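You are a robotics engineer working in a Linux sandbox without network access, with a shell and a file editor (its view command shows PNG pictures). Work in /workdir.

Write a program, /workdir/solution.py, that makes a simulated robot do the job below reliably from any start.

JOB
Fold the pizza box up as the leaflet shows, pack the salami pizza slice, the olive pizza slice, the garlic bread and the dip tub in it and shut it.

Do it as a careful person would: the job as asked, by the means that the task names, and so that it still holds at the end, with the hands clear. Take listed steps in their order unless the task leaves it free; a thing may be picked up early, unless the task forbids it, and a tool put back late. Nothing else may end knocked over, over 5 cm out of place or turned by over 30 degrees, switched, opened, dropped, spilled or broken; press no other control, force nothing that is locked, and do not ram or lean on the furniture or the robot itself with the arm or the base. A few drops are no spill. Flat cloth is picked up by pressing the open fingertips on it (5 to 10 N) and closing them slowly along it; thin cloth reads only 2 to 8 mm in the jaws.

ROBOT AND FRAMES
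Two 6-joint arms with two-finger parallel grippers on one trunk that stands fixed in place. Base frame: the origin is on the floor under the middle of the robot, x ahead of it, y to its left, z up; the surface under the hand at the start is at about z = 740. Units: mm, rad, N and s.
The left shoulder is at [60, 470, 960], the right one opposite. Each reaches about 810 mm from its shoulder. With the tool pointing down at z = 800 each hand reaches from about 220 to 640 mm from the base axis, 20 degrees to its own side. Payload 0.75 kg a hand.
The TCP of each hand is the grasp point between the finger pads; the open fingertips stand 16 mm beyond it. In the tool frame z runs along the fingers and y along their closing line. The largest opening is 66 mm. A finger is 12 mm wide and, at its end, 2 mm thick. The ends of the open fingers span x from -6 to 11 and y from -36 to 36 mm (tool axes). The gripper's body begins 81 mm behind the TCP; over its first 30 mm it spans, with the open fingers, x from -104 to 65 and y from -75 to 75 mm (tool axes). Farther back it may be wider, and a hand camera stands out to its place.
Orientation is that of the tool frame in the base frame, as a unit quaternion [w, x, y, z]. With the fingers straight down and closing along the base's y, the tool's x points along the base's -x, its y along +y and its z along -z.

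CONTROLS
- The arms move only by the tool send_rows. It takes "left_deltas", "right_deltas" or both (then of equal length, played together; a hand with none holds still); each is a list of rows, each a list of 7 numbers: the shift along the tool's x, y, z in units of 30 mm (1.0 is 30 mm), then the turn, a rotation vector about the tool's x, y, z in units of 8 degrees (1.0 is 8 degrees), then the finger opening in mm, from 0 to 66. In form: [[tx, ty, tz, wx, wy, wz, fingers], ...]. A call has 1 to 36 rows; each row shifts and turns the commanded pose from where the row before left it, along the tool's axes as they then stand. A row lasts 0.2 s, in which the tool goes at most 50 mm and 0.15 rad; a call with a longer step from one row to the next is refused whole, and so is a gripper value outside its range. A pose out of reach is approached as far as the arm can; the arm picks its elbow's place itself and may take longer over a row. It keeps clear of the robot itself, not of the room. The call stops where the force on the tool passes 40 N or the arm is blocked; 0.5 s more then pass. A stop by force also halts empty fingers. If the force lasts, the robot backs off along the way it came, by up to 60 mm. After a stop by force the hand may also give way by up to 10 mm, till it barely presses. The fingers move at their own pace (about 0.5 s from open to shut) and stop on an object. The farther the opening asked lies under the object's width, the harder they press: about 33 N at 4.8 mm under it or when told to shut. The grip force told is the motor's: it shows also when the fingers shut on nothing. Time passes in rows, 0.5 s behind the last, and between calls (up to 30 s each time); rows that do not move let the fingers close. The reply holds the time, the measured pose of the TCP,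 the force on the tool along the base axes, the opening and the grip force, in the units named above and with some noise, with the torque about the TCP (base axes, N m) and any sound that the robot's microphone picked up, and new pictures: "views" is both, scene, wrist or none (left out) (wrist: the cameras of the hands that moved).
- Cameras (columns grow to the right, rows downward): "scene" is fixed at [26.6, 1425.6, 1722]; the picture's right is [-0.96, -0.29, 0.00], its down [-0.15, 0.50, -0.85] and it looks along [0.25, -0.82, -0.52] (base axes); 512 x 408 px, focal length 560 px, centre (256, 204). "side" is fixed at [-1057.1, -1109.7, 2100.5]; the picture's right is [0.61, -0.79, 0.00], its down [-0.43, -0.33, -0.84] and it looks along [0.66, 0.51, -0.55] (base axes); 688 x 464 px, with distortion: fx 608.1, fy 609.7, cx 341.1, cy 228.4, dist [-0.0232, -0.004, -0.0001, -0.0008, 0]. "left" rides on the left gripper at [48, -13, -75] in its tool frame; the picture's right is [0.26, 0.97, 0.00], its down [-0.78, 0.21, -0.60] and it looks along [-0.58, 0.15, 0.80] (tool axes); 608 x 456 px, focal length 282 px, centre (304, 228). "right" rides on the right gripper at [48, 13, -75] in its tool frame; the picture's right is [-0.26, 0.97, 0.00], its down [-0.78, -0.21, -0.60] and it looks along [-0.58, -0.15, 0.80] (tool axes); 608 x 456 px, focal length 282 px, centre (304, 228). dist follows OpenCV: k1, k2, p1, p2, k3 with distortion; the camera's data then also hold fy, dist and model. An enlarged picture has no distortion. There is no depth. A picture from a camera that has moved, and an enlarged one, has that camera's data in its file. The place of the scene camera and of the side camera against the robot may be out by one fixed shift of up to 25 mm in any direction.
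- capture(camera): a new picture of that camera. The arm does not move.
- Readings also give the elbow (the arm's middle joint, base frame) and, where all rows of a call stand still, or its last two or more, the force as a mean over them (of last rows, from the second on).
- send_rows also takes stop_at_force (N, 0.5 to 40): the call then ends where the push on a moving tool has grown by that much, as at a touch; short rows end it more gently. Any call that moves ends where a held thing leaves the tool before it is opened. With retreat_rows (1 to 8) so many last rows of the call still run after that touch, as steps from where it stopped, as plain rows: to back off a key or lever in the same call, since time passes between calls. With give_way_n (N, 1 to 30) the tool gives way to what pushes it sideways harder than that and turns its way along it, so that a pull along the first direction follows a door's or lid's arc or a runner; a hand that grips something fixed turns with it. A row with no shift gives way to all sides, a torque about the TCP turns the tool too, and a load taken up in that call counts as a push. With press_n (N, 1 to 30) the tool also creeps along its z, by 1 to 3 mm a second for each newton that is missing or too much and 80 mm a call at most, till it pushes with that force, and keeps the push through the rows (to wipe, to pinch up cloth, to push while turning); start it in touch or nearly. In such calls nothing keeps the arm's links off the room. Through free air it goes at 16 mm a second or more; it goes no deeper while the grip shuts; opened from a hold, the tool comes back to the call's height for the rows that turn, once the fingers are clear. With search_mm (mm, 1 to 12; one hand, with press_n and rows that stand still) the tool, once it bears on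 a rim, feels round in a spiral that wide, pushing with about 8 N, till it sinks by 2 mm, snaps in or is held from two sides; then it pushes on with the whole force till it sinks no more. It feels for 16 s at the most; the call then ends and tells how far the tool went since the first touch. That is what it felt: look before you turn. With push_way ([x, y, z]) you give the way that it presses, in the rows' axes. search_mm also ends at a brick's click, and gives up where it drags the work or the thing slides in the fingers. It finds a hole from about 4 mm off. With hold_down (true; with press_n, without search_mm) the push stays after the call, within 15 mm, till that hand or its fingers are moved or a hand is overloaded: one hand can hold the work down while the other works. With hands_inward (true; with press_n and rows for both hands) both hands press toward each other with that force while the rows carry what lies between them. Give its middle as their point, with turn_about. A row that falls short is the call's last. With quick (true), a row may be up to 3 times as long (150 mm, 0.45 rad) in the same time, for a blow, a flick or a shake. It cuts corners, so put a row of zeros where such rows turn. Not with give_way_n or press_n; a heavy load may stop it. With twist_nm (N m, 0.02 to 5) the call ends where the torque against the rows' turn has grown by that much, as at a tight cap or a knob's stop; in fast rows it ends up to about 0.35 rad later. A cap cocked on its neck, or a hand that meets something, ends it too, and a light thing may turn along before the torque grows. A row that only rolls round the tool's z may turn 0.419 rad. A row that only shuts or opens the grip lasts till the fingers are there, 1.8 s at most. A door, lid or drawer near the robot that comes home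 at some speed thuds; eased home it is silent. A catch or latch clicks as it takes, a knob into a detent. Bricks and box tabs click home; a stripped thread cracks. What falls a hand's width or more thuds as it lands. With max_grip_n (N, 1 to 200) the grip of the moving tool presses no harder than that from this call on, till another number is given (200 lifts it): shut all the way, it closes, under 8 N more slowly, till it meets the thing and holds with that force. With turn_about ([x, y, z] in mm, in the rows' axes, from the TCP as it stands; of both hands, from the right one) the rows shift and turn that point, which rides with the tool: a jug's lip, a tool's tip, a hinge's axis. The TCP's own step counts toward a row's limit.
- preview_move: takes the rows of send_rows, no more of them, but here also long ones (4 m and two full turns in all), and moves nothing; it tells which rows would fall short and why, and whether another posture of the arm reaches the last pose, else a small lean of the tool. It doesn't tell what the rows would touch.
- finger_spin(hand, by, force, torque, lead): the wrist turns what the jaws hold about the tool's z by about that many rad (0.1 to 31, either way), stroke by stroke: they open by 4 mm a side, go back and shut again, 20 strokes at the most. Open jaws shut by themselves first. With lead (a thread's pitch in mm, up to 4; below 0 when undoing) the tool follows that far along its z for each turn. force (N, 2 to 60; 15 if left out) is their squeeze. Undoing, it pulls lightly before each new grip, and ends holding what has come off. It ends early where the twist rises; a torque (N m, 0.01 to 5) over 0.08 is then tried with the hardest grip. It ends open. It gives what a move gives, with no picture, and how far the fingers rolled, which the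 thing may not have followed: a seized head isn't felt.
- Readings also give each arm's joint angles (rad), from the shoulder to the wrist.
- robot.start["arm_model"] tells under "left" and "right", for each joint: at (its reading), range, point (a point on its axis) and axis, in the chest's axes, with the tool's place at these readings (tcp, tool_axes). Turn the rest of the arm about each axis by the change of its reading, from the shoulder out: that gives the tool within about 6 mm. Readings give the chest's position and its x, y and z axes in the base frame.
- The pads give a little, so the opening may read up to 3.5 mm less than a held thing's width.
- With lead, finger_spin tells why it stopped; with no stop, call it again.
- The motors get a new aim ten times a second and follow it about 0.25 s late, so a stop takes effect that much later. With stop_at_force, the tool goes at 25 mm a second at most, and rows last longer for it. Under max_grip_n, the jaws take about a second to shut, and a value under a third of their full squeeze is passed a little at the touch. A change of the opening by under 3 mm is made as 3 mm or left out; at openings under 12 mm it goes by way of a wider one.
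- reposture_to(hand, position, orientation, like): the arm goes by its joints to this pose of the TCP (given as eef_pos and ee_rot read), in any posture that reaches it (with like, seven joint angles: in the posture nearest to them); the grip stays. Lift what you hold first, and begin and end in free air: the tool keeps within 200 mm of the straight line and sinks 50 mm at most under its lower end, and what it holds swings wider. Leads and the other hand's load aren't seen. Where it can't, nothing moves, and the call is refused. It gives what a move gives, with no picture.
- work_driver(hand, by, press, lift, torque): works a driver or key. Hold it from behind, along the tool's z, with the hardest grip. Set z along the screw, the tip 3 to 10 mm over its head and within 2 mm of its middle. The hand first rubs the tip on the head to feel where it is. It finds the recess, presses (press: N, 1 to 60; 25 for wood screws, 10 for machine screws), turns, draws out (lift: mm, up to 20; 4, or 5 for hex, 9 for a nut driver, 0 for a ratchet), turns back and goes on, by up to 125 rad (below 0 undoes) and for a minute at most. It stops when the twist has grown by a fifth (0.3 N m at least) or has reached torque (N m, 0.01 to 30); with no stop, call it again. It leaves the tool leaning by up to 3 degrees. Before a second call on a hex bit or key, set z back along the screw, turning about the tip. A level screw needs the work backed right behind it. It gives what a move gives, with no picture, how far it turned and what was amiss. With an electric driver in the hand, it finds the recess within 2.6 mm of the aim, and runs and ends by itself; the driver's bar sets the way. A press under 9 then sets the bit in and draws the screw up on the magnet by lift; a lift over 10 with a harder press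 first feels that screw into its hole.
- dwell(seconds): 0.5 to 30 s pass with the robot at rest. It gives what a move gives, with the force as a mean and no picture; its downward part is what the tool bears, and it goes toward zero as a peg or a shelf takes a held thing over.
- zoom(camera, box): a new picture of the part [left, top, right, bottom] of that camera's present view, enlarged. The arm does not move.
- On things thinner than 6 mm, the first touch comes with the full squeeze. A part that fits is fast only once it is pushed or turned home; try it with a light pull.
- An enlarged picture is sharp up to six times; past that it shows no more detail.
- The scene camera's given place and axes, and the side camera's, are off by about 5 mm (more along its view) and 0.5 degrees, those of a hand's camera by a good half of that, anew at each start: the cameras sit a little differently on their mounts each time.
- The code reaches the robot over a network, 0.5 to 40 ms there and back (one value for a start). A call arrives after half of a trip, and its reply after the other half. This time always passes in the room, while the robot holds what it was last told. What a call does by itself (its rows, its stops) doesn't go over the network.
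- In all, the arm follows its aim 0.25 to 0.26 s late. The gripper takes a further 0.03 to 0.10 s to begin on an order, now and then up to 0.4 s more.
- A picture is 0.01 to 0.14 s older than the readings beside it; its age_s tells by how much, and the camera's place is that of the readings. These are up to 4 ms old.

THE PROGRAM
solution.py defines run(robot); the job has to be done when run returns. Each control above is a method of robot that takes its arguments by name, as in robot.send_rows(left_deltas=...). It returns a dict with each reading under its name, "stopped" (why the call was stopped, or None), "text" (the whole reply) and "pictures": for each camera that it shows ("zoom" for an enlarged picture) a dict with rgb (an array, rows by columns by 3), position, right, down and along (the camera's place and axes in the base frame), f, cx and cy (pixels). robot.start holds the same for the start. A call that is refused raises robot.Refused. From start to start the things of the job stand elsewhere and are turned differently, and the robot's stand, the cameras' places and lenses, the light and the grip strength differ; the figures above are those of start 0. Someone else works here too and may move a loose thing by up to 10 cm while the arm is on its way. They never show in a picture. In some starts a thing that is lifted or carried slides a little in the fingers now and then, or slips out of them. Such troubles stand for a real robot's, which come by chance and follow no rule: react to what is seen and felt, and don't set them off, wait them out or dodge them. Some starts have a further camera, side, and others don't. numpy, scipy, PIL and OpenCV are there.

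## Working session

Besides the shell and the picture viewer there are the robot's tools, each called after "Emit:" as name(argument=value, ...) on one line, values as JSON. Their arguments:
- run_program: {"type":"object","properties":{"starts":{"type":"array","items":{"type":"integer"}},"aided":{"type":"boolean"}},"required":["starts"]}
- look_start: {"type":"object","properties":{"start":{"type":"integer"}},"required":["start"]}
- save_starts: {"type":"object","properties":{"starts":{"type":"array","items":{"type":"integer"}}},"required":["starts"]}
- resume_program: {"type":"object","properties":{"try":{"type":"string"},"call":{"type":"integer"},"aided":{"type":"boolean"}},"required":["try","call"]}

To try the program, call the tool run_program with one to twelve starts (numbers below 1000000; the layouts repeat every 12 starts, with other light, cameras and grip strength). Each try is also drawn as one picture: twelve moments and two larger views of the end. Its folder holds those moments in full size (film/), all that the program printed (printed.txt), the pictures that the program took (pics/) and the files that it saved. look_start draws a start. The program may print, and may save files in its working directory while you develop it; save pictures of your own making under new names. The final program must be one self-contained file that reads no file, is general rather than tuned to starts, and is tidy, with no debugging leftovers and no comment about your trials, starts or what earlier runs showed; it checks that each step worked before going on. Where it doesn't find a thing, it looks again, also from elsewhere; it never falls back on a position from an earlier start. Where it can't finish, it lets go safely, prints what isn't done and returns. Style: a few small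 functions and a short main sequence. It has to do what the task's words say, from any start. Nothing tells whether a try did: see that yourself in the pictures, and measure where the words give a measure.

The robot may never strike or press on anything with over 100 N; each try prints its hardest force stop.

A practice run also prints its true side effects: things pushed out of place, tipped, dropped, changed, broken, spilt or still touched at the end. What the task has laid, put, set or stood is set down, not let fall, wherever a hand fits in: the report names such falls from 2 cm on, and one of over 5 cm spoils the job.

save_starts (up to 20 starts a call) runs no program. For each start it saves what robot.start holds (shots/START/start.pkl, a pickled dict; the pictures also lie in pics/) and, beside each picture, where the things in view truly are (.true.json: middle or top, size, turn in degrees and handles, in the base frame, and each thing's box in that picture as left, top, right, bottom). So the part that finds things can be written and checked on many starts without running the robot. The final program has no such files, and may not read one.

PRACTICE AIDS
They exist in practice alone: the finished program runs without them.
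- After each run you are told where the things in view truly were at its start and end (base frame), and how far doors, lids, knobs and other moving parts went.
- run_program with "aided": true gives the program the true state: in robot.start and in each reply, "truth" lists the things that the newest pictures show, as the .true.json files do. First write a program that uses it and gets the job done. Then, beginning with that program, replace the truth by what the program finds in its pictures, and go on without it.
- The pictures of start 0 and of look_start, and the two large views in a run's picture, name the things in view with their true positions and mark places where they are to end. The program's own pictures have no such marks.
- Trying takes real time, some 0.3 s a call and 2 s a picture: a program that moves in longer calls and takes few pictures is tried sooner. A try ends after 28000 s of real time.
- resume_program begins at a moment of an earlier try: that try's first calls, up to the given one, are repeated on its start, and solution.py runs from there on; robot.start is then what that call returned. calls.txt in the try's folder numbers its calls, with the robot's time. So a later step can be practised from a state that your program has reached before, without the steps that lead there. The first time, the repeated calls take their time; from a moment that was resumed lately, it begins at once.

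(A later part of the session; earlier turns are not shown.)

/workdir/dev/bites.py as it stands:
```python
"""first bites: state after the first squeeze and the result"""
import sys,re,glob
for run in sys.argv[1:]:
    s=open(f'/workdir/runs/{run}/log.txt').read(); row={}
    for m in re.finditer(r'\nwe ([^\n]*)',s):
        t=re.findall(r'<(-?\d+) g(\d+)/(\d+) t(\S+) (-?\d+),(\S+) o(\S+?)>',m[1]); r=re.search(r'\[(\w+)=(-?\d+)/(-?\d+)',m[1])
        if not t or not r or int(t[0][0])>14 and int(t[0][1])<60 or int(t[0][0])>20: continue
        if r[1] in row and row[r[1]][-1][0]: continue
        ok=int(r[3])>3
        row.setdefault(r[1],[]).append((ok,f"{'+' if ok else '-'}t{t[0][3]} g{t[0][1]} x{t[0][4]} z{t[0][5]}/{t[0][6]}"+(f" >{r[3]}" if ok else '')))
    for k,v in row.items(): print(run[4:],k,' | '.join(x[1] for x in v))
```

Emit:
run_program(starts=[7,8,9,10,11,12,20,21,23,18], aided=true)

```text
start 7: the program ran to its end; ended at 2336 s after 1475 calls; force stops 11, the hardest at 41 N; side effects: none; picture: runs/086_start7/film.png
truly, at the start (base frame, mm): pizza box middle [350.0, -73.0, 741.0], turned 171.0 degrees; salami pizza slice middle [418.0, 274.0, 762.0], turned -13.0 degrees; pizza box inside top [350.0, -74.0, 743.0], turned 171.0 degrees; olive pizza slice middle [513.0, 265.0, 762.0], turned 162.0 degrees; garlic bread middle [598.0, 231.0, 761.0], turned -100.0 degrees; dip tub middle [673.0, 209.0, 763.0], turned -106.0 degrees; pizza box right side middle [231.0, -54.0, 741.0], turned to 0.0 degrees (shut 90.0, open 0.0); pizza box back wall middle [331.0, -197.0, 741.0], turned to -0.0 degrees (shut 90.0, open 0.0); pizza box left side middle [469.0, -91.0, 741.0], turned to 0.0 degrees (shut 90.0, open 0.0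); pizza board middle [538.0, 249.0, 746.0], turned -106.0 degrees; pizza box front wall middle [369.0, 52.0, 741.0], turned to -0.0 degrees (shut 90.0, open 0.0); pizza box wall top middle [373.0, 79.0, 741.0], turned to -0.0 degrees (shut 90.0, open 0.0); pizza box right back ear middle [212.0, -178.0, 741.0], turned to 0.0 degrees (shut 90.0, open 0.0); pizza box left back ear middle [450.0, -215.0, 741.0], turned to 0.0 degrees (shut 90.0, open 0.0); pizza box right front ear middle [250.0, 72.0, 741.0], turned to -0.0 degrees (shut 90.0, open 0.0); pizza box left front ear middle [488.0, 35.0, 741.0], turned to -0.0 degrees (shut 90.0, open 0.0)
truly, at the end (base frame, mm): pizza box middle [342.0, 38.0, 741.0], turned 179.0 degrees; salami pizza slice middle [293.0, 88.0, 753.0], turned -136.0 degrees; pizza box inside top [342.0, 36.0, 743.0], turned 179.0 degrees; olive pizza slice middle [374.0, 88.0, 753.0], turned -136.0 degrees; garlic bread middle [301.0, -5.0, 752.0], turned 44.0 degrees; dip tub middle [381.0, -4.0, 754.0], turned -126.0 degrees; pizza box wall top middle [343.0, 136.0, 790.0], turned to 80.5 degrees (shut 90.0, open 0.0); pizza box front wall middle [343.0, 140.0, 766.0], turned to 89.5 degrees (shut 90.0, open 0.0); pizza box left front ear middle [411.0, 135.0, 766.0], turned to 89.6 degrees (shut 90.0, open 0.0); pizza box inner wall middle [343.0, 133.0, 767.0], turned to 98.6 degrees (shut 90.0, open 0.0); pizza board middle [538.0, 249.0, 746.0], turned -106.0 degrees; pizza box lid flap middle [343.0, 125.0, 763.0], turned to 100.5 degrees (shut 90.0, open 0.0); pizza box right front ear middle [276.0, 137.0, 766.0], turned to 89.6 degrees (shut 90.0, open 0.0); pizza box lid middle [342.0, 33.0, 786.0], turned to 91.9 degrees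 (shut 90.0, open 0.0); pizza box left side middle [438.0, 37.0, 766.0], turned to 89.4 degrees (shut 90.0, open 0.0); pizza box left lid wing middle [434.0, 34.0, 767.0], turned to 87.8 degrees (shut 90.0, open 0.0)
truly, parts that move: pizza box right side turns from 90 (shut) to 0 (open) degrees: 0 at the start, -0.1 to 145.1 on the way, 89.4 at the end; pizza box back wall turns from 90 (shut) to 0 (open) degrees: -0 at the start, -2.5 to 90.5 on the way, 90.2 at the end; pizza box left side turns from 90 (shut) to 0 (open) degrees: 0 at the start, 0 to 145.2 on the way, 89.4 at the end; pizza box front wall turns from 90 (shut) to 0 (open) degrees: -0 at the start, -1.9 to 90.5 on the way, 89.5 at the end; pizza box wall top turns from 90 (shut) to 0 (open) degrees: -0 at the start, -0.1 to 96.9 on the way, 80.5 at the end; pizza box right back ear turns from 90 (shut) to 0 (open) degrees: 0 at the start, -21 to 148.4 on the way, 89.7 at the end; pizza box left back ear turns from 90 (shut) to 0 (open) degrees: 0 at the start, -20.7 to 147.4 on the way, 89.7 at the end; pizza box right front ear turns from 90 (shut) to 0 (open) degrees: -0 at the start, -20.6 to 148.8 on the way, 89.6 at the end
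DONE
3125s

start 8: the program ran to its end; ended at 2082 s after 1283 calls; force stops 7, the hardest at 44 N; side effects: none; picture: runs/086_start8/film.png
truly, at the start (base frame, mm): pizza box middle [399.0, -27.0, 741.0], turned -175.0 degrees; salami pizza slice middle [669.0, 290.0, 762.0], turned -174.0 degrees; pizza box inside top [400.0, -28.0, 743.0], turned -175.0 degrees; olive pizza slice middle [577.0, 267.0, 762.0], turned 1.0 degrees; garlic bread middle [485.0, 272.0, 761.0], turned 99.0 degrees; dip tub middle [407.0, 268.0, 763.0], turned 93.0 degrees; pizza box right side middle [279.0, -37.0, 741.0], turned to 0.0 degrees (shut 90.0, open 0.0); pizza box right front ear middle [268.0, 90.0, 741.0], turned to -0.0 degrees (shut 90.0, open 0.0); pizza box front wall middle [388.0, 99.0, 741.0], turned to -0.0 degrees (shut 90.0, open 0.0); pizza box wall top middle [386.0, 126.0, 741.0], turned to 0.0 degrees (shut 90.0, open 0.0); pizza box right back ear middle [290.0, -162.0, 741.0], turned to 0.0 degrees (shut 90.0, open 0.0); pizza box inner wall middle [384.0, 153.0, 741.0], turned to 0.0 degrees (shut 90.0, open 0.0); pizza box back wall middle [410.0, -152.0, 741.0], turned to -0.0 degrees (shut 90.0, open 0.0); pizza box left side middle [520.0, -16.0, 741.0], turned to 0.0 degrees (shut 90.0, open 0.0); pizza box left front ear middle [508.0, 111.0, 741.0], turned to -0.0 degrees (shut 90.0, open 0.0); pizza box left back ear middle [530.0, -141.0, 741.0], turned to 0.0 degrees (shut 90.0, open 0.0)
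truly, at the end (base frame, mm): pizza box middle [346.0, 42.0, 741.0], turned 180.0 degrees; salami pizza slice middle [302.0, 92.0, 753.0], turned -122.0 degrees; pizza box inside top [346.0, 40.0, 743.0], turned 180.0 degrees; olive pizza slice middle [378.0, 90.0, 753.0], turned -135.0 degrees; garlic bread middle [306.0, -2.0, 752.0], turned -136.0 degrees; dip tub middle [389.0, -3.0, 754.0], turned 162.0 degrees; pizza box wall top middle [346.0, 141.0, 790.0], turned to 81.4 degrees (shut 90.0, open 0.0); pizza box front wall middle [346.0, 144.0, 766.0], turned to 89.5 degrees (shut 90.0, open 0.0); pizza box left front ear middle [413.0, 141.0, 766.0], turned to 89.6 degrees (shut 90.0, open 0.0); pizza box inner wall middle [346.0, 137.0, 767.0], turned to 97.7 degrees (shut 90.0, open 0.0); pizza board middle [548.0, 275.0, 746.0], turned 93.0 degrees; pizza box lid flap middle [346.0, 129.0, 763.0], turned to 100.5 degrees (shut 90.0, open 0.0); pizza box right front ear middle [278.0, 141.0, 766.0], turned to 89.6 degrees (shut 90.0, open 0.0); pizza box lid middle [346.0, 37.0, 786.0], turned to 91.8 degrees (shut 90.0, open 0.0); pizza box left side middle [442.0, 42.0, 766.0], turned to 89.4 degrees (shut 90.0, open 0.0); pizza box left lid wing middle [438.0, 40.0, 767.0], turned to 87.8 degrees (shut 90.0, open 0.0)
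truly, parts that move: pizza box right side turns from 90 (shut) to 0 (open) degrees: 0 at the start, -0.2 to 145.4 on the way, 89.4 at the end; pizza box right front ear turns from 90 (shut) to 0 (open) degrees: -0 at the start, -21.5 to 148.6 on the way, 89.6 at the end; pizza box front wall turns from 90 (shut) to 0 (open) degrees: -0 at the start, -2.2 to 90.5 on the way, 89.5 at the end; pizza box wall top turns from 90 (shut) to 0 (open) degrees: 0 at the start, -0.2 to 98 on the way, 81.4 at the end; pizza box right back ear turns from 90 (shut) to 0 (open) degrees: 0 at the start, -21.9 to 147.9 on the way, 89.8 at the end; pizza box inner wall turns from 90 (shut) to 0 (open) degrees: 0 at the start, -1.4 to 109.1 on the way, 97.7 at the end; pizza box back wall turns from 90 (shut) to 0 (open) degrees: -0 at the start, -2.5 to 90.5 on the way, 90.3 at the end; pizza box left side turns from 90 (shut) to 0 (open) degrees: 0 at the start, 0 to 145.3 on the way, 89.4 at the end
DONE
2533s

start 9: the program ran to its end; ended at 2252 s after 1488 calls; force stops 8, the hardest at 42 N; side effects: none; picture: runs/086_start9/film.png
truly, at the start (base frame, mm): pizza box middle [313.0, -106.0, 741.0], turned 143.0 degrees; salami pizza slice middle [485.0, 385.0, 762.0], turned -142.0 degrees; pizza box inside top [312.0, -107.0, 743.0], turned 143.0 degrees; olive pizza slice middle [419.0, 316.0, 762.0], turned 33.0 degrees; garlic bread middle [339.0, 271.0, 761.0], turned 131.0 degrees; dip tub middle [275.0, 226.0, 763.0], turned 125.0 degrees; pizza box right side middle [217.0, -33.0, 741.0], turned to 0.0 degrees (shut 90.0, open 0.0); pizza box right front ear middle [294.0, 69.0, 741.0], turned to 0.0 degrees (shut 90.0, open 0.0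); pizza box front wall middle [389.0, -5.0, 741.0], turned to -0.0 degrees (shut 90.0, open 0.0); pizza board middle [390.0, 307.0, 746.0], turned 125.0 degrees; pizza box wall top middle [406.0, 17.0, 741.0], turned to -0.0 degrees (shut 90.0, open 0.0); pizza box inner wall middle [422.0, 38.0, 741.0], turned to -0.0 degrees (shut 90.0, open 0.0); pizza box right back ear middle [142.0, -133.0, 741.0], turned to 0.0 degrees (shut 90.0, open 0.0); pizza box back wall middle [238.0, -206.0, 741.0], turned to -0.0 degrees (shut 90.0, open 0.0); pizza box left side middle [410.0, -178.0, 741.0], turned to 0.0 degrees (shut 90.0, open 0.0); pizza box left front ear middle [486.0, -76.0, 741.0], turned to -0.0 degrees (shut 90.0, open 0.0)
truly, at the end (base frame, mm): pizza box middle [351.0, 37.0, 741.0], turned 180.0 degrees; salami pizza slice middle [304.0, 86.0, 753.0], turned -139.0 degrees; pizza box inside top [351.0, 35.0, 743.0], turned 180.0 degrees; olive pizza slice middle [382.0, 84.0, 753.0], turned -136.0 degrees; garlic bread middle [311.0, -8.0, 752.0], turned -136.0 degrees; dip tub middle [390.0, -6.0, 754.0], turned -145.0 degrees; pizza board middle [390.0, 307.0, 746.0], turned 125.0 degrees; pizza box wall top middle [351.0, 135.0, 790.0], turned to 81.4 degrees (shut 90.0, open 0.0); pizza box front wall middle [351.0, 138.0, 766.0], turned to 89.5 degrees (shut 90.0, open 0.0); pizza box inner wall middle [351.0, 131.0, 767.0], turned to 97.6 degrees (shut 90.0, open 0.0); pizza box left front ear middle [419.0, 135.0, 766.0], turned to 89.6 degrees (shut 90.0, open 0.0); pizza box lid flap middle [351.0, 124.0, 763.0], turned to 100.4 degrees (shut 90.0, open 0.0); pizza box right front ear middle [284.0, 135.0, 766.0], turned to 89.6 degrees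 (shut 90.0, open 0.0); pizza box lid middle [351.0, 32.0, 786.0], turned to 91.8 degrees (shut 90.0, open 0.0); pizza box left side middle [448.0, 36.0, 766.0], turned to 89.4 degrees (shut 90.0, open 0.0); pizza box left lid wing middle [444.0, 34.0, 767.0], turned to 87.8 degrees (shut 90.0, open 0.0)
truly, parts that move: pizza box right side turns from 90 (shut) to 0 (open) degrees: 0 at the start, 0 to 146.1 on the way, 89.4 at the end; pizza box right front ear turns from 90 (shut) to 0 (open) degrees: 0 at the start, -23 to 149.3 on the way, 89.6 at the end; pizza box front wall turns from 90 (shut) to 0 (open) degrees: -0 at the start, -2.3 to 90.5 on the way, 89.5 at the end; pizza box wall top turns from 90 (shut) to 0 (open) degrees: -0 at the start, -0.1 to 98.1 on the way, 81.4 at the end; pizza box inner wall turns from 90 (shut) to 0 (open) degrees: -0 at the start, -1.3 to 106.8 on the way, 97.6 at the end; pizza box right back ear turns from 90 (shut) to 0 (open) degrees: 0 at the start, -23.4 to 147.9 on the way, 89.8 at the end; pizza box back wall turns from 90 (shut) to 0 (open) degrees: -0 at the start, -2.5 to 90.3 on the way, 90.3 at the end; pizza box left side turns from 90 (shut) to 0 (open) degrees: 0 at the start, 0 to 145 on the way, 89.4 at the end
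DONE
2761s

start 10: the program ran to its end; ended at 1952 s after 1216 calls; force stops 8, the hardest at 42 N; side effects: none; picture: runs/086_start10/film.png
truly, at the start (base frame, mm): pizza box middle [358.0, -57.0, 741.0], turned -162.0 degrees; salami pizza slice middle [601.0, 338.0, 762.0], turned -172.0 degrees; pizza box inside top [358.0, -59.0, 743.0], turned -162.0 degrees; olive pizza slice middle [509.0, 312.0, 762.0], turned 3.0 degrees; garlic bread middle [417.0, 313.0, 761.0], turned 101.0 degrees; dip tub middle [339.0, 307.0, 763.0], turned 95.0 degrees; pizza box front wall middle [318.0, 62.0, 741.0], turned to -0.0 degrees (shut 90.0, open 0.0); pizza box right side middle [243.0, -96.0, 741.0], turned to 0.0 degrees (shut 90.0, open 0.0); pizza box left side middle [472.0, -19.0, 741.0], turned to 0.0 degrees (shut 90.0, open 0.0); pizza box wall top middle [309.0, 88.0, 741.0], turned to 0.0 degrees (shut 90.0, open 0.0); pizza box back wall middle [398.0, -177.0, 741.0], turned to -0.0 degrees (shut 90.0, open 0.0); pizza box right front ear middle [203.0, 25.0, 741.0], turned to -0.0 degrees (shut 90.0, open 0.0); pizza box inner wall middle [301.0, 113.0, 741.0], turned to 0.0 degrees (shut 90.0, open 0.0); pizza box left front ear middle [432.0, 102.0, 741.0], turned to -0.0 degrees (shut 90.0, open 0.0); pizza box right back ear middle [283.0, -214.0, 741.0], turned to 0.0 degrees (shut 90.0, open 0.0); pizza box left back ear middle [512.0, -138.0, 741.0], turned to 0.0 degrees (shut 90.0, open 0.0)
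truly, at the end (base frame, mm): pizza box middle [329.0, 39.0, 741.0], turned -179.0 degrees; salami pizza slice middle [279.0, 84.0, 753.0], turned -133.0 degrees; pizza box inside top [329.0, 37.0, 743.0], turned -179.0 degrees; olive pizza slice middle [360.0, 87.0, 753.0], turned -132.0 degrees; garlic bread middle [291.0, -6.0, 752.0], turned -136.0 degrees; dip tub middle [371.0, -4.0, 754.0], turned -178.0 degrees; pizza board middle [477.0, 320.0, 746.0], turned 95.0 degrees; pizza box wall top middle [328.0, 138.0, 790.0], turned to 82.1 degrees (shut 90.0, open 0.0); pizza box left front ear middle [395.0, 139.0, 766.0], turned to 89.6 degrees (shut 90.0, open 0.0); pizza box front wall middle [328.0, 141.0, 766.0], turned to 89.5 degrees (shut 90.0, open 0.0); pizza box inner wall middle [328.0, 134.0, 767.0], turned to 97.0 degrees (shut 90.0, open 0.0); pizza box lid flap middle [328.0, 128.0, 763.0], turned to 96.7 degrees (shut 90.0, open 0.0); pizza box lid middle [329.0, 34.0, 786.0], turned to 91.8 degrees (shut 90.0, open 0.0); pizza box left side middle [426.0, 41.0, 766.0], turned to 89.4 degrees (shut 90.0, open 0.0); pizza box left lid wing middle [422.0, 38.0, 767.0], turned to 87.8 degrees (shut 90.0, open 0.0); pizza box right lid wing middle [236.0, 35.0, 767.0], turned to 87.8 degrees (shut 90.0, open 0.0)
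truly, parts that move: pizza box front wall turns from 90 (shut) to 0 (open) degrees: -0 at the start, -2.4 to 90.6 on the way, 89.5 at the end; pizza box right side turns from 90 (shut) to 0 (open) degrees: 0 at the start, -0.1 to 145.4 on the way, 89.4 at the end; pizza box left side turns from 90 (shut) to 0 (open) degrees: 0 at the start, 0 to 145.3 on the way, 89.4 at the end; pizza box wall top turns from 90 (shut) to 0 (open) degrees: 0 at the start, -0.2 to 98.2 on the way, 82.1 at the end; pizza box back wall turns from 90 (shut) to 0 (open) degrees: -0 at the start, -3 to 90.5 on the way, 90.2 at the end; pizza box right front ear turns from 90 (shut) to 0 (open) degrees: -0 at the start, -21.5 to 150.4 on the way, 89.6 at the end; pizza box inner wall turns from 90 (shut) to 0 (open) degrees: 0 at the start, -1.4 to 108 on the way, 97 at the end; pizza box left front ear turns from 90 (shut) to 0 (open) degrees: -0 at the start, -21.1 to 146.8 on the way, 89.6 at the end
DONE
2450s

start 11: the program ran to its end; ended at 2338 s after 1495 calls; force stops 4, the hardest at 40 N; side effects: none; picture: runs/086_start11/film.png
truly, at the start (base frame, mm): pizza box middle [463.0, -104.0, 741.0], turned 176.0 degrees; salami pizza slice middle [687.0, 292.0, 762.0], turned -165.0 degrees; pizza box inside top [463.0, -106.0, 743.0], turned 176.0 degrees; olive pizza slice middle [599.0, 254.0, 762.0], turned 10.0 degrees; garlic bread middle [508.0, 243.0, 761.0], turned 108.0 degrees; dip tub middle [431.0, 227.0, 763.0], turned 102.0 degrees; pizza board middle [569.0, 257.0, 746.0], turned 102.0 degrees; pizza box right side middle [342.0, -97.0, 741.0], turned to 0.0 degrees (shut 90.0, open 0.0); pizza box right front ear middle [350.0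, 30.0, 741.0], turned to -0.0 degrees (shut 90.0, open 0.0); pizza box right back ear middle [335.0, -222.0, 741.0], turned to 0.0 degrees (shut 90.0, open 0.0); pizza box front wall middle [470.0, 21.0, 741.0], turned to -0.0 degrees (shut 90.0, open 0.0); pizza box wall top middle [472.0, 49.0, 741.0], turned to 0.0 degrees (shut 90.0, open 0.0); pizza box inner wall middle [474.0, 75.0, 741.0], turned to 0.0 degrees (shut 90.0, open 0.0); pizza box back wall middle [455.0, -230.0, 741.0], turned to -0.0 degrees (shut 90.0, open 0.0); pizza box right lid wing middle [336.0, -346.0, 741.0], turned to 0.0 degrees (shut 90.0, open 0.0); pizza box left side middle [583.0, -112.0, 741.0], turned to 0.0 degrees (shut 90.0, open 0.0)
truly, at the end (base frame, mm): pizza box middle [352.0, 32.0, 741.0], turned 179.0 degrees; salami pizza slice middle [310.0, 79.0, 753.0], turned -135.0 degrees; pizza box inside top [352.0, 30.0, 743.0], turned 179.0 degrees; olive pizza slice middle [386.0, 80.0, 753.0], turned -134.0 degrees; garlic bread middle [313.0, -9.0, 752.0], turned -137.0 degrees; dip tub middle [393.0, -10.0, 754.0], turned -176.0 degrees; pizza box wall top middle [354.0, 130.0, 790.0], turned to 80.7 degrees (shut 90.0, open 0.0); pizza box front wall middle [354.0, 133.0, 766.0], turned to 89.5 degrees (shut 90.0, open 0.0); pizza box inner wall middle [354.0, 126.0, 767.0], turned to 98.3 degrees (shut 90.0, open 0.0); pizza box left front ear middle [422.0, 129.0, 766.0], turned to 89.6 degrees (shut 90.0, open 0.0); pizza box lid flap middle [354.0, 119.0, 763.0], turned to 99.5 degrees (shut 90.0, open 0.0); pizza box right front ear middle [287.0, 131.0, 766.0], turned to 89.6 degrees (shut 90.0, open 0.0); pizza board middle [569.0, 257.0, 746.0], turned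 102.0 degrees; pizza box lid middle [352.0, 27.0, 786.0], turned to 91.8 degrees (shut 90.0, open 0.0); pizza box left side middle [449.0, 30.0, 766.0], turned to 89.4 degrees (shut 90.0, open 0.0); pizza box left lid wing middle [445.0, 28.0, 767.0], turned to 87.8 degrees (shut 90.0, open 0.0)
truly, parts that move: pizza box right side turns from 90 (shut) to 0 (open) degrees: 0 at the start, 0 to 144.3 on the way, 89.4 at the end; pizza box right front ear turns from 90 (shut) to 0 (open) degrees: -0 at the start, -18.1 to 149.6 on the way, 89.6 at the end; pizza box right back ear turns from 90 (shut) to 0 (open) degrees: 0 at the start, -18.4 to 148.1 on the way, 89.7 at the end; pizza box front wall turns from 90 (shut) to 0 (open) degrees: -0 at the start, -2.3 to 90.6 on the way, 89.5 at the end; pizza box wall top turns from 90 (shut) to 0 (open) degrees: 0 at the start, -0.2 to 98.3 on the way, 80.7 at the end; pizza box inner wall turns from 90 (shut) to 0 (open) degrees: 0 at the start, -1.3 to 109.3 on the way, 98.3 at the end; pizza box back wall turns from 90 (shut) to 0 (open) degrees: -0 at the start, -2.5 to 90.5 on the way, 90.2 at the end; pizza box right lid wing turns from 90 (shut) to 0 (open) degrees: 0 at the start, 0 to 146.7 on the way, 87.8 at the end
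DONE
2944s

start 12: the program ran to its end; ended at 1934 s after 1184 calls; force stops 8, the hardest at 40 N; side effects: none; picture: runs/086_start12/film.png
truly, at the start (base frame, mm): pizza box middle [426.0, -43.0, 741.0], turned -160.0 degrees; salami pizza slice middle [577.0, 375.0, 762.0], turned -150.0 degrees; pizza box inside top [427.0, -45.0, 743.0], turned -160.0 degrees; olive pizza slice middle [501.0, 317.0, 762.0], turned 25.0 degrees; garlic bread middle [415.0, 284.0, 761.0], turned 123.0 degrees; dip tub middle [346.0, 249.0, 763.0], turned 117.0 degrees; pizza box right side middle [313.0, -85.0, 741.0], turned to 0.0 degrees (shut 90.0, open 0.0); pizza box front wall middle [383.0, 75.0, 741.0], turned to -0.0 degrees (shut 90.0, open 0.0); pizza box right front ear middle [269.0, 35.0, 741.0], turned to -0.0 degrees (shut 90.0, open 0.0); pizza box wall top middle [373.0, 100.0, 741.0], turned to 0.0 degrees (shut 90.0, open 0.0); pizza box inner wall middle [364.0, 126.0, 741.0], turned to 0.0 degrees (shut 90.0, open 0.0); pizza box left side middle [540.0, -2.0, 741.0], turned to 0.0 degrees (shut 90.0, open 0.0); pizza box back wall middle [470.0, -162.0, 741.0], turned to -0.0 degrees (shut 90.0, open 0.0); pizza box right back ear middle [357.0, -203.0, 741.0], turned to 0.0 degrees (shut 90.0, open 0.0); pizza box left front ear middle [495.0, 118.0, 741.0], turned to -0.0 degrees (shut 90.0, open 0.0); pizza board middle [472.0, 312.0, 746.0], turned 117.0 degrees
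truly, at the end (base frame, mm): pizza box middle [325.0, 47.0, 741.0], turned -178.0 degrees; salami pizza slice middle [268.0, 95.0, 753.0], turned -134.0 degrees; pizza box inside top [325.0, 45.0, 743.0], turned -178.0 degrees; olive pizza slice middle [356.0, 97.0, 753.0], turned -132.0 degrees; garlic bread middle [288.0, 5.0, 752.0], turned -135.0 degrees; dip tub middle [364.0, 6.0, 754.0], turned -159.0 degrees; pizza board middle [470.0, 312.0, 746.0], turned 117.0 degrees; pizza box wall top middle [322.0, 145.0, 790.0], turned to 80.6 degrees (shut 90.0, open 0.0); pizza box left front ear middle [389.0, 147.0, 766.0], turned to 89.6 degrees (shut 90.0, open 0.0); pizza box front wall middle [322.0, 148.0, 766.0], turned to 89.5 degrees (shut 90.0, open 0.0); pizza box inner wall middle [322.0, 141.0, 767.0], turned to 98.5 degrees (shut 90.0, open 0.0); pizza box lid flap middle [322.0, 134.0, 763.0], turned to 100.1 degrees (shut 90.0, open 0.0); pizza box right front ear middle [254.0, 143.0, 766.0], turned to 89.6 degrees (shut 90.0, open 0.0); pizza box lid middle [325.0, 42.0, 786.0], turned to 91.9 degrees (shut 90.0, open 0.0); pizza box left side middle [421.0, 49.0, 766.0], turned to 89.4 degrees (shut 90.0, open 0.0); pizza box left lid wing middle [417.0, 47.0, 767.0], turned to 87.8 degrees (shut 90.0, open 0.0)
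truly, parts that move: pizza box right side turns from 90 (shut) to 0 (open) degrees: 0 at the start, 0 to 145.7 on the way, 89.4 at the end; pizza box front wall turns from 90 (shut) to 0 (open) degrees: -0 at the start, -4.1 to 90.6 on the way, 89.5 at the end; pizza box right front ear turns from 90 (shut) to 0 (open) degrees: -0 at the start, -22.1 to 149.1 on the way, 89.6 at the end; pizza box wall top turns from 90 (shut) to 0 (open) degrees: 0 at the start, -0.2 to 98.2 on the way, 80.6 at the end; pizza box inner wall turns from 90 (shut) to 0 (open) degrees: 0 at the start, -1.3 to 109 on the way, 98.5 at the end; pizza box left side turns from 90 (shut) to 0 (open) degrees: 0 at the start, 0 to 145.2 on the way, 89.4 at the end; pizza box back wall turns from 90 (shut) to 0 (open) degrees: -0 at the start, -2.5 to 90.5 on the way, 90.2 at the end; pizza box right back ear turns from 90 (shut) to 0 (open) degrees: 0 at the start, -22.5 to 148.3 on the way, 89.7 at the end
DONE
2283s

start 20: the program ran to its end; ended at 2486 s after 1566 calls; force stops 11, the hardest at 40 N; side effects: none; picture: runs/086_start20/film.png
truly, at the start (base frame, mm): pizza box middle [399.0, -27.0, 741.0], turned -175.0 degrees; salami pizza slice middle [669.0, 290.0, 762.0], turned -174.0 degrees; pizza box inside top [400.0, -28.0, 743.0], turned -175.0 degrees; olive pizza slice middle [577.0, 267.0, 762.0], turned 1.0 degrees; garlic bread middle [485.0, 272.0, 761.0], turned 99.0 degrees; dip tub middle [407.0, 268.0, 763.0], turned 93.0 degrees; pizza box right side middle [279.0, -37.0, 741.0], turned to 0.0 degrees (shut 90.0, open 0.0); pizza box right front ear middle [268.0, 90.0, 741.0], turned to -0.0 degrees (shut 90.0, open 0.0);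 pizza board middle [547.0, 275.0, 746.0], turned 93.0 degrees; pizza box right back ear middle [290.0, -162.0, 741.0], turned to 0.0 degrees (shut 90.0, open 0.0); pizza box front wall middle [388.0, 99.0, 741.0], turned to -0.0 degrees (shut 90.0, open 0.0); pizza box wall top middle [386.0, 126.0, 741.0], turned to 0.0 degrees (shut 90.0, open 0.0); pizza box back wall middle [410.0, -152.0, 741.0], turned to -0.0 degrees (shut 90.0, open 0.0); pizza box inner wall middle [384.0, 153.0, 741.0], turned to 0.0 degrees (shut 90.0, open 0.0); pizza box left side middle [520.0, -16.0, 741.0], turned to 0.0 degrees (shut 90.0, open 0.0); pizza box left front ear middle [508.0, 111.0, 741.0], turned to -0.0 degrees (shut 90.0, open 0.0)
truly, at the end (base frame, mm): pizza box middle [348.0, 34.0, 741.0], turned 179.0 degrees; salami pizza slice middle [294.0, 82.0, 753.0], turned -137.0 degrees; pizza box inside top [348.0, 32.0, 743.0], turned 179.0 degrees; olive pizza slice middle [379.0, 82.0, 753.0], turned -135.0 degrees; garlic bread middle [310.0, -9.0, 752.0], turned -136.0 degrees; dip tub middle [388.0, -8.0, 754.0], turned 178.0 degrees; pizza box wall top middle [348.0, 133.0, 790.0], turned to 80.9 degrees (shut 90.0, open 0.0); pizza box front wall middle [349.0, 136.0, 766.0], turned to 89.5 degrees (shut 90.0, open 0.0); pizza box inner wall middle [348.0, 129.0, 767.0], turned to 98.2 degrees (shut 90.0, open 0.0); pizza box left front ear middle [416.0, 132.0, 766.0], turned to 89.6 degrees (shut 90.0, open 0.0); pizza board middle [546.0, 276.0, 746.0], turned 93.0 degrees; pizza box lid flap middle [348.0, 122.0, 763.0], turned to 99.6 degrees (shut 90.0, open 0.0); pizza box right front ear middle [281.0, 133.0, 766.0], turned to 89.6 degrees (shut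 90.0, open 0.0); pizza box lid middle [347.0, 29.0, 786.0], turned to 91.8 degrees (shut 90.0, open 0.0); pizza box left side middle [444.0, 33.0, 766.0], turned to 89.4 degrees (shut 90.0, open 0.0); pizza box left lid wing middle [440.0, 31.0, 767.0], turned to 87.8 degrees (shut 90.0, open 0.0)
truly, parts that move: pizza box right side turns from 90 (shut) to 0 (open) degrees: 0 at the start, 0 to 145.5 on the way, 89.4 at the end; pizza box right front ear turns from 90 (shut) to 0 (open) degrees: -0 at the start, -21.4 to 149.9 on the way, 89.6 at the end; pizza box right back ear turns from 90 (shut) to 0 (open) degrees: 0 at the start, -21.8 to 148.5 on the way, 89.8 at the end; pizza box front wall turns from 90 (shut) to 0 (open) degrees: -0 at the start, -2.6 to 90.6 on the way, 89.5 at the end; pizza box wall top turns from 90 (shut) to 0 (open) degrees: 0 at the start, -0.2 to 97.4 on the way, 80.9 at the end; pizza box back wall turns from 90 (shut) to 0 (open) degrees: -0 at the start, -2.5 to 90.5 on the way, 90.3 at the end; pizza box inner wall turns from 90 (shut) to 0 (open) degrees: 0 at the start, -1.3 to 109.1 on the way, 98.2 at the end; pizza box left side turns from 90 (shut) to 0 (open) degrees: 0 at the start, 0 to 144.8 on the way, 89.4 at the end
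DONE
3134s

start 21: the program ran to its end; ended at 2456 s after 1606 calls; force stops 4, the hardest at 40 N; side effects: none; picture: runs/086_start21/film.png
truly, at the start (base frame, mm): pizza box middle [313.0, -106.0, 741.0], turned 143.0 degrees; salami pizza slice middle [485.0, 385.0, 762.0], turned -142.0 degrees; pizza box inside top [312.0, -107.0, 743.0], turned 143.0 degrees; olive pizza slice middle [419.0, 316.0, 762.0], turned 33.0 degrees; garlic bread middle [339.0, 271.0, 761.0], turned 131.0 degrees; dip tub middle [275.0, 226.0, 763.0], turned 125.0 degrees; pizza box right front ear middle [294.0, 69.0, 741.0], turned to 0.0 degrees (shut 90.0, open 0.0); pizza box right side middle [217.0, -33.0, 741.0], turned to 0.0 degrees (shut 90.0, open 0.0); pizza box front wall middle [389.0, -5.0, 741.0], turned to -0.0 degrees (shut 90.0, open 0.0); pizza box wall top middle [406.0, 17.0, 741.0], turned to -0.0 degrees (shut 90.0, open 0.0); pizza box inner wall middle [422.0, 38.0, 741.0], turned to -0.0 degrees (shut 90.0, open 0.0); pizza board middle [390.0, 307.0, 746.0], turned 125.0 degrees; pizza box right back ear middle [142.0, -133.0, 741.0], turned to 0.0 degrees (shut 90.0, open 0.0); pizza box left front ear middle [486.0, -76.0, 741.0], turned to -0.0 degrees (shut 90.0, open 0.0); pizza box back wall middle [238.0, -206.0, 741.0], turned to -0.0 degrees (shut 90.0, open 0.0); pizza box left side middle [410.0, -178.0, 741.0], turned to 0.0 degrees (shut 90.0, open 0.0)
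truly, at the end (base frame, mm): pizza box middle [352.0, 32.0, 741.0], turned 179.0 degrees; salami pizza slice middle [303.0, 79.0, 753.0], turned -135.0 degrees; pizza box inside top [352.0, 30.0, 743.0], turned 179.0 degrees; olive pizza slice middle [386.0, 78.0, 753.0], turned -134.0 degrees; garlic bread middle [311.0, -10.0, 752.0], turned -134.0 degrees; dip tub middle [389.0, -11.0, 754.0], turned -40.0 degrees; pizza board middle [390.0, 307.0, 746.0], turned 125.0 degrees; pizza box wall top middle [353.0, 130.0, 790.0], turned to 81.2 degrees (shut 90.0, open 0.0); pizza box front wall middle [353.0, 133.0, 766.0], turned to 89.5 degrees (shut 90.0, open 0.0); pizza box inner wall middle [352.0, 126.0, 767.0], turned to 97.8 degrees (shut 90.0, open 0.0); pizza box left front ear middle [420.0, 129.0, 766.0], turned to 89.6 degrees (shut 90.0, open 0.0); pizza box lid flap middle [352.0, 119.0, 763.0], turned to 99.5 degrees (shut 90.0, open 0.0); pizza box right front ear middle [285.0, 131.0, 766.0], turned to 89.6 degrees (shut 90.0, open 0.0); pizza box lid middle [352.0, 27.0, 786.0], turned to 91.8 degrees (shut 90.0, open 0.0); pizza box left side middle [448.0, 31.0, 766.0], turned to 89.4 degrees (shut 90.0, open 0.0); pizza box left lid wing middle [444.0, 29.0, 767.0], turned to 87.8 degrees (shut 90.0, open 0.0)
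truly, parts that move: pizza box right front ear turns from 90 (shut) to 0 (open) degrees: 0 at the start, -22.3 to 148.1 on the way, 89.6 at the end; pizza box right side turns from 90 (shut) to 0 (open) degrees: 0 at the start, 0 to 145.9 on the way, 89.4 at the end; pizza box front wall turns from 90 (shut) to 0 (open) degrees: -0 at the start, -4.3 to 90.5 on the way, 89.5 at the end; pizza box wall top turns from 90 (shut) to 0 (open) degrees: -0 at the start, -0.1 to 97.7 on the way, 81.2 at the end; pizza box inner wall turns from 90 (shut) to 0 (open) degrees: -0 at the start, -1.3 to 108.8 on the way, 97.8 at the end; pizza box right back ear turns from 90 (shut) to 0 (open) degrees: 0 at the start, -22.7 to 150 on the way, 89.7 at the end; pizza box left front ear turns from 90 (shut) to 0 (open) degrees: -0 at the start, -17.1 to 146.6 on the way, 89.6 at the end; pizza box back wall turns from 90 (shut) to 0 (open) degrees: -0 at the start, -2.5 to 90.5 on the way, 90.2 at the end
DONE
3291s

start 23: the program ran to its end; ended at 2163 s after 1356 calls; force stops 4, the hardest at 40 N; side effects: none; picture: runs/086_start23/film.png
truly, at the start (base frame, mm): pizza box middle [463.0, -104.0, 741.0], turned 176.0 degrees; salami pizza slice middle [687.0, 292.0, 762.0], turned -165.0 degrees; pizza box inside top [463.0, -106.0, 743.0], turned 176.0 degrees; olive pizza slice middle [599.0, 254.0, 762.0], turned 10.0 degrees; garlic bread middle [508.0, 243.0, 761.0], turned 108.0 degrees; dip tub middle [431.0, 227.0, 763.0], turned 102.0 degrees; pizza box right side middle [342.0, -97.0, 741.0], turned to 0.0 degrees (shut 90.0, open 0.0); pizza box right front ear middle [350.0, 30.0, 741.0], turned to -0.0 degrees (shut 90.0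, open 0.0); pizza box front wall middle [470.0, 21.0, 741.0], turned to -0.0 degrees (shut 90.0, open 0.0); pizza box wall top middle [472.0, 49.0, 741.0], turned to 0.0 degrees (shut 90.0, open 0.0); pizza box right back ear middle [335.0, -222.0, 741.0], turned to 0.0 degrees (shut 90.0, open 0.0); pizza box inner wall middle [474.0, 75.0, 741.0], turned to 0.0 degrees (shut 90.0, open 0.0); pizza box back wall middle [455.0, -230.0, 741.0], turned to -0.0 degrees (shut 90.0, open 0.0); pizza box left side middle [583.0, -112.0, 741.0], turned to 0.0 degrees (shut 90.0, open 0.0); pizza box left front ear middle [591.0, 16.0, 741.0], turned to -0.0 degrees (shut 90.0, open 0.0); pizza box left back ear middle [575.0, -237.0, 741.0], turned to 0.0 degrees (shut 90.0, open 0.0)
truly, at the end (base frame, mm): pizza box middle [363.0, 57.0, 741.0], turned 179.0 degrees; salami pizza slice middle [314.0, 107.0, 753.0], turned -135.0 degrees; pizza box inside top [363.0, 56.0, 743.0], turned 179.0 degrees; olive pizza slice middle [399.0, 104.0, 753.0], turned -135.0 degrees; garlic bread middle [325.0, 15.0, 752.0], turned -137.0 degrees; dip tub middle [404.0, 10.0, 754.0], turned 165.0 degrees; pizza box lid flap middle [361.0, -44.0, 969.0], turned to 86.5 degrees (shut 90.0, open 0.0); pizza box right lid wing middle [268.0, -50.0, 875.0], turned to 85.6 degrees (shut 90.0, open 0.0); pizza box lid middle [361.0, -70.0, 873.0], turned to 46.8 degrees (shut 90.0, open 0.0); pizza box right back ear middle [292.0, -41.0, 766.0], turned to 86.5 degrees (shut 90.0, open 0.0); pizza box right side middle [266.0, 59.0, 766.0], turned to 89.7 degrees (shut 90.0, open 0.0); pizza box left lid wing middle [455.0, -53.0, 875.0], turned to 84.6 degrees (shut 90.0, open 0.0);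 pizza box back wall middle [361.0, -61.0, 759.0], turned to 47.1 degrees (shut 90.0, open 0.0); pizza box wall top middle [365.0, 156.0, 789.0], turned to 94.9 degrees (shut 90.0, open 0.0); pizza box right front ear middle [297.0, 157.0, 766.0], turned to 89.6 degrees (shut 90.0, open 0.0); pizza box left back ear middle [431.0, -44.0, 766.0], turned to 86.5 degrees (shut 90.0, open 0.0)
truly, parts that move: pizza box right side turns from 90 (shut) to 0 (open) degrees: 0 at the start, -0.1 to 145.6 on the way, 89.7 at the end; pizza box right front ear turns from 90 (shut) to 0 (open) degrees: -0 at the start, -21.4 to 148.5 on the way, 89.6 at the end; pizza box front wall turns from 90 (shut) to 0 (open) degrees: -0 at the start, -5.5 to 90.6 on the way, 89.4 at the end; pizza box wall top turns from 90 (shut) to 0 (open) degrees: 0 at the start, -0.2 to 98.4 on the way, 94.9 at the end; pizza box right back ear turns from 90 (shut) to 0 (open) degrees: 0 at the start, -21.7 to 149.7 on the way, 86.5 at the end; pizza box inner wall turns from 90 (shut) to 0 (open) degrees: 0 at the start, -1.4 to 106.9 on the way, 84.2 at the end; pizza box back wall turns from 90 (shut) to 0 (open) degrees: -0 at the start, -2.6 to 90.5 on the way, 47.1 at the end; pizza box left side turns from 90 (shut) to 0 (open) degrees: 0 at the start, 0 to 144.6 on the way, 89.7 at the end
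NOT DONE 1356 the lid does not stay shut
2622s

start 18: the program ran to its end; ended at 2923 s after 1819 calls; force stops 7, the hardest at 43 N; side effects: salami pizza broken; olive pizza broken; olive pizza slice was let fall 3 cm into its place; picture: runs/086_start18/film.png
truly, at the start (base frame, mm): pizza box middle [447.0, -327.0, 741.0], turned -173.0 degrees; salami pizza slice middle [643.0, 251.0, 762.0], turned 166.0 degrees; pizza box inside top [448.0, -328.0, 743.0], turned -173.0 degrees; olive pizza slice middle [548.0, 261.0, 762.0], turned -19.0 degrees; garlic bread middle [463.0, 297.0, 761.0], turned 79.0 degrees; dip tub middle [388.0, 320.0, 763.0], turned 73.0 degrees; pizza board middle [523.0, 278.0, 746.0], turned 73.0 degrees; pizza box inner wall middle [424.0, -148.0, 741.0], turned to 0.0 degrees (shut 90.0, open 0.0); pizza box right front ear middle [311.0, -216.0, 741.0], turned to -0.0 degrees (shut 90.0, open 0.0); pizza box wall top middle [428.0, -175.0, 741.0], turned to -0.0 degrees (shut 90.0, open 0.0); pizza box front wall middle [431.0, -202.0, 741.0], turned to -0.0 degrees (shut 90.0, open 0.0); pizza box left front ear middle [550.0, -185.0, 741.0], turned to -0.0 degrees (shut 90.0, open 0.0); pizza box right side middle [328.0, -342.0, 741.0], turned to 0.0 degrees (shut 90.0, open 0.0); pizza box left side middle [567.0, -311.0, 741.0], turned to 0.0 degrees (shut 90.0, open 0.0)
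truly, at the end (base frame, mm): pizza box middle [302.0, 38.0, 741.0], turned -159.0 degrees; salami pizza slice middle [374.0, 238.0, 747.0], turned -134.0 degrees; pizza box inside top [303.0, 37.0, 743.0], turned -159.0 degrees; olive pizza slice middle [254.0, 98.0, 746.0], turned -98.0 degrees; garlic bread middle [299.0, 74.0, 759.0], turned 47.0 degrees; dip tub middle [279.0, -17.0, 754.0], turned 160.0 degrees; pizza box left front ear middle [330.0, 154.0, 765.0], turned to 89.6 degrees (shut 90.0, open 0.0); pizza board middle [523.0, 279.0, 746.0], turned 73.0 degrees; pizza box wall top middle [267.0, 130.0, 790.0], turned to 82.5 degrees (shut 90.0, open 0.0); pizza box left side middle [392.0, 72.0, 766.0], turned to 91.3 degrees (shut 90.0, open 0.0); pizza box front wall middle [266.0, 133.0, 766.0], turned to 89.5 degrees (shut 90.0, open 0.0); pizza box inner wall middle [269.0, 127.0, 767.0], turned to 96.6 degrees (shut 90.0, open 0.0); pizza box right front ear middle [204.0, 106.0, 765.0], turned to 89.6 degrees (shut 90.0, open 0.0); pizza box lid flap middle [410.0, -245.0, 869.0], turned to 100.7 degrees (shut 90.0, open 0.0); pizza box left back ear middle [402.0, -30.0, 765.0], turned to 87.0 degrees (shut 90.0, open 0.0); pizza box right side middle [212.0, 4.0, 766.0], turned to 90.1 degrees (shut 90.0, open 0.0)
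truly, parts that move: pizza box inner wall turns from 90 (shut) to 0 (open) degrees: 0 at the start, -1.4 to 109.7 on the way, 96.6 at the end; pizza box right front ear turns from 90 (shut) to 0 (open) degrees: -0 at the start, -22.7 to 149.2 on the way, 89.6 at the end; pizza box wall top turns from 90 (shut) to 0 (open) degrees: -0 at the start, -0.2 to 98.1 on the way, 82.5 at the end; pizza box front wall turns from 90 (shut) to 0 (open) degrees: -0 at the start, -2.4 to 90.6 on the way, 89.5 at the end; pizza box left front ear turns from 90 (shut) to 0 (open) degrees: -0 at the start, -20.7 to 146.5 on the way, 89.6 at the end; pizza box right side turns from 90 (shut) to 0 (open) degrees: 0 at the start, -0.1 to 145.9 on the way, 90.1 at the end; pizza box left side turns from 90 (shut) to 0 (open) degrees: 0 at the start, 0 to 145.2 on the way, 91.3 at the end; pizza box right back ear turns from 90 (shut) to 0 (open) degrees: 0 at the start, -23.1 to 148.5 on the way, 85.3 at the end
NOT DONE 1819 this could not be laid in the box: salami pizza slice, olive pizza slice
3935s
```

```bash
cd /workdir; python3 dev/bites.py 086_start* | sort -k2,2 | grep -e ' -t'; python3 dev/bites.py 086_start* | wc -l
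```

```text
0Traceback (most recent call last):
  File "/workdir/dev/bites.py", line 4, in <module>
    s=open(f'/workdir/runs/{run}/log.txt').read(); row={}
      ~~~~^^^^^^^^^^^^^^^^^^^^^^^^^^^^^^^^
FileNotFoundError: [Errno 2] No such file or directory: '/workdir/runs/086_start*/log.txt'
Traceback (most recent call last):
  File "/workdir/dev/bites.py", line 4, in <module>
    s=open(f'/workdir/runs/{run}/log.txt').read(); row={}
      ~~~~^^^^^^^^^^^^^^^^^^^^^^^^^^^^^^^^
FileNotFoundError: [Errno 2] No such file or directory: '/workdir/runs/086_start*/log.txt'
```

```bash
cd /workdir; sed -n '/== s3/,$p' runs/086_start23/log.txt | grep -v '^we\|^ov' | sed -E 's/>>([0-9]+) \[.(.{0,60})[^]]*\]/>>\1 \2/g' | cut -c1-900 | tail -12; grep -n 'roll_over\|click_home' runs/086_start23/log.txt | cut -c1-400
```

```text
lift_back@1174  (399,11,180) 31 -1 [e0,-1,-0 h72-0] 
== s5 @1187 (356,24,180) ns=89 nfe=90 fro=90 wt=81 nbe=86 iw=98 bac=31 fs=89 ffe=90 fbe=85 nw=86 fw=84 lf=101
[e0,-1,-1 h185-0] [73+12 -335,-267 (-331,-269,12 y15 t0)] [90+12 -335,-267 (-331,-269,12 y15 t0)] MISS@1201 1,0,-6 f30,-10,-7 
sal@1213 l-130 p-24 r4 to(50,-48 y45) True g58/2 [63+2 45,-49 (49,-48,3 y45 t0)] [e0,-1,-1 h145-4] [82+12 -241,-235 (-241,-232,12 y-170 t0)] [85+12 -240,-235 (-241,-232,12 y-170 t0)] 
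oli@1241 l48 p0 r0 to(-30,-48 y45) True g58/2 [83+2 -33,-46 (-33,-46,3 y46 t0)] [e0,-1,-1 h158-1] [81+12 -149,-222 (-149,-221,12 y-72 t0)] [92+12 -149,-222 (-149,-221,12 y-72 t0)] 
gar@1271 l-90 p0 r0 to(40,42 y45) True g45/5 [95+2 38,40 (37,41,3 y43 t0)] [e0,-1,-1 h218-0] [77+12 -73,-205 (-72,-205,12 y-78 t0)] [78+12 -72,-205 (-72,-205,12 y-78 t0)] 
dip@1295 l90 p0 r0 to(-40,42 y-135) True g43/6 [71+2 -42,43 (-41,44,3 y-14 t0)] 
== s6 @1306 (356,24,180) ns=89 nfe=90 fro=90 wt=81 nbe=86 iw=98 bac=31 fs=89 ffe=90 fbe=85 nw=86 fw=84 lf=101
[e-0,-1,-1 h210-1] [e1,-1,-1 h153-0] bring True g0 31+32 (357,23,180) bring True g0 90+77 (363,48,179) [bac=83/82 lid=61/62 e-0,2,-0 h134-0] [e1,-0,-0 h48-1] bring True g0 82+78 (362,51,179) [bac=85/83 lid=62/65 e0,1,-0 h135-0] [e1,0,-0 h50-2] bring True g0 83+78 (363,57,179)  >>1350 stopped in row 3 (right hand): the force on the tool passed  [bac=66/47 lid=28/47 e-1,14,-0 h175-38] 
NOT DONE: the lid does not stay shut

== fail @1356 (363,57,179) ns=90 nfe=90 fro=89 wt=95 nbe=86 iw=84 bac=47 fs=90 ffe=90 fbe=86 nw=86 lid=47 fw=85 lf=86
41:roll_over@744 True (393,-76,178) 91 98 58 90 90 92 92  >>753 ['heard: click, click'] 
42:click_home@758 True (393,-79,179) 90 80 99 89 89 90 90 
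```

```bash
cd /workdir; sed -n '/== s5/,$p' runs/086_start18/log.txt | sed -E 's/>>([0-9]+) \[.(.{0,50})[^]]*\]/>>\1 \2/g' | cut -c1-620 | head -8
```

```text
== s5 @1168 (335,32,180) iw=98 nfe=90 wt=81 fro=90 ffe=90 ns=90 fs=89 nbe=86 bac=31 fbe=85 lf=101 fw=84 nw=86
[e0,-2,-1 h191-0] [86+12 -312,-216 (-308,-219,12 y-14 t0)] [87+12 -312,-216 (-308,-219,12 y-14 t0)] 
sal@1188 l-48 p-18 r0 to(45,-52 y60) True g60/1  >>1189 stopped in row 26 (left hand): the held thing left bring False g43 (-120,-105,0 y29 t0) [47+0 none (-120,-105,0 y29 t0)] [85+2 -49,-123 (-120,-105,0 y29 t0)] [80+2 -49,-123 (-120,-105,0 y29 t0)] MISS@1209 -4,1,3 f9,-5,12 
sal@1209 l48 p18 r0 to(50,-48 y45) False g66/0 [74+12 -52,-125 (-121,-83,0 y24 t0)] [76+12 -51,-125 (-121,-83,0 y24 t0)] [87+2 -50,-124 (-121,-83,0 y24 t0)] MISS@1226 -6,-3,3 f16,2,7 bring False g45 (-118,-78,0 y28 t0) 
sal@1229 l-134 p-18 r-8 to(26,-43 y-30) False g45/0 [86+2 -48,-118 (-119,-99,0 y33 t0)] [86+2 -47,-118 (-119,-99,0 y33 t0)] [86+2 -47,-118 (-119,-99,0 y33 t0)] MISS@1249 -12,-7,5 f36,-5,11  >>1250 stopped in row 2 (left hand): the force on the too bring False g42 (-118,-98,0 y33 t0) 
sal@1252 l50 p24 r-4 to(50,-48 y45) False g42/0 [84+2 -48,-118 (-118,-116,0 y38 t0)] [85+2 -48,-118 (-118,-116,0 y38 t0)] [86+2 -48,-118 (-118,-116,0 y38 t0)] MISS@1269 -9,-3,5 f23,-4,14  >>1275 stopped in row 1 (left hand): the force on the too MISS@1276 -6,5,12 f-1,5,17 
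sal@1276 l50 p24 r-4 to(50,-48 y45) False g34/0 [84+2 -46,-119 (-117,-123,0 y38 t0)] [85+2 -46,-119 (-117,-123,0 y38 t0)] [87+2 -46,-119 (-117,-123,0 y38 t0)] MISS@1294 -7,-4,3 f10,12,10 MISS@1301 -3,6,12 f1,10,36 
sal@1301 l48 p18 r0 to(50,-48 y45) False g27/0 [77+2 -51,-137 (-125,-139,-3 y35 t0)] NOPLAN sal [85+12 -215,-230 (-306,-192,12 y148 t0)] [84+12 -215,-230 (-306,-192,12 y148 t0)] 
```

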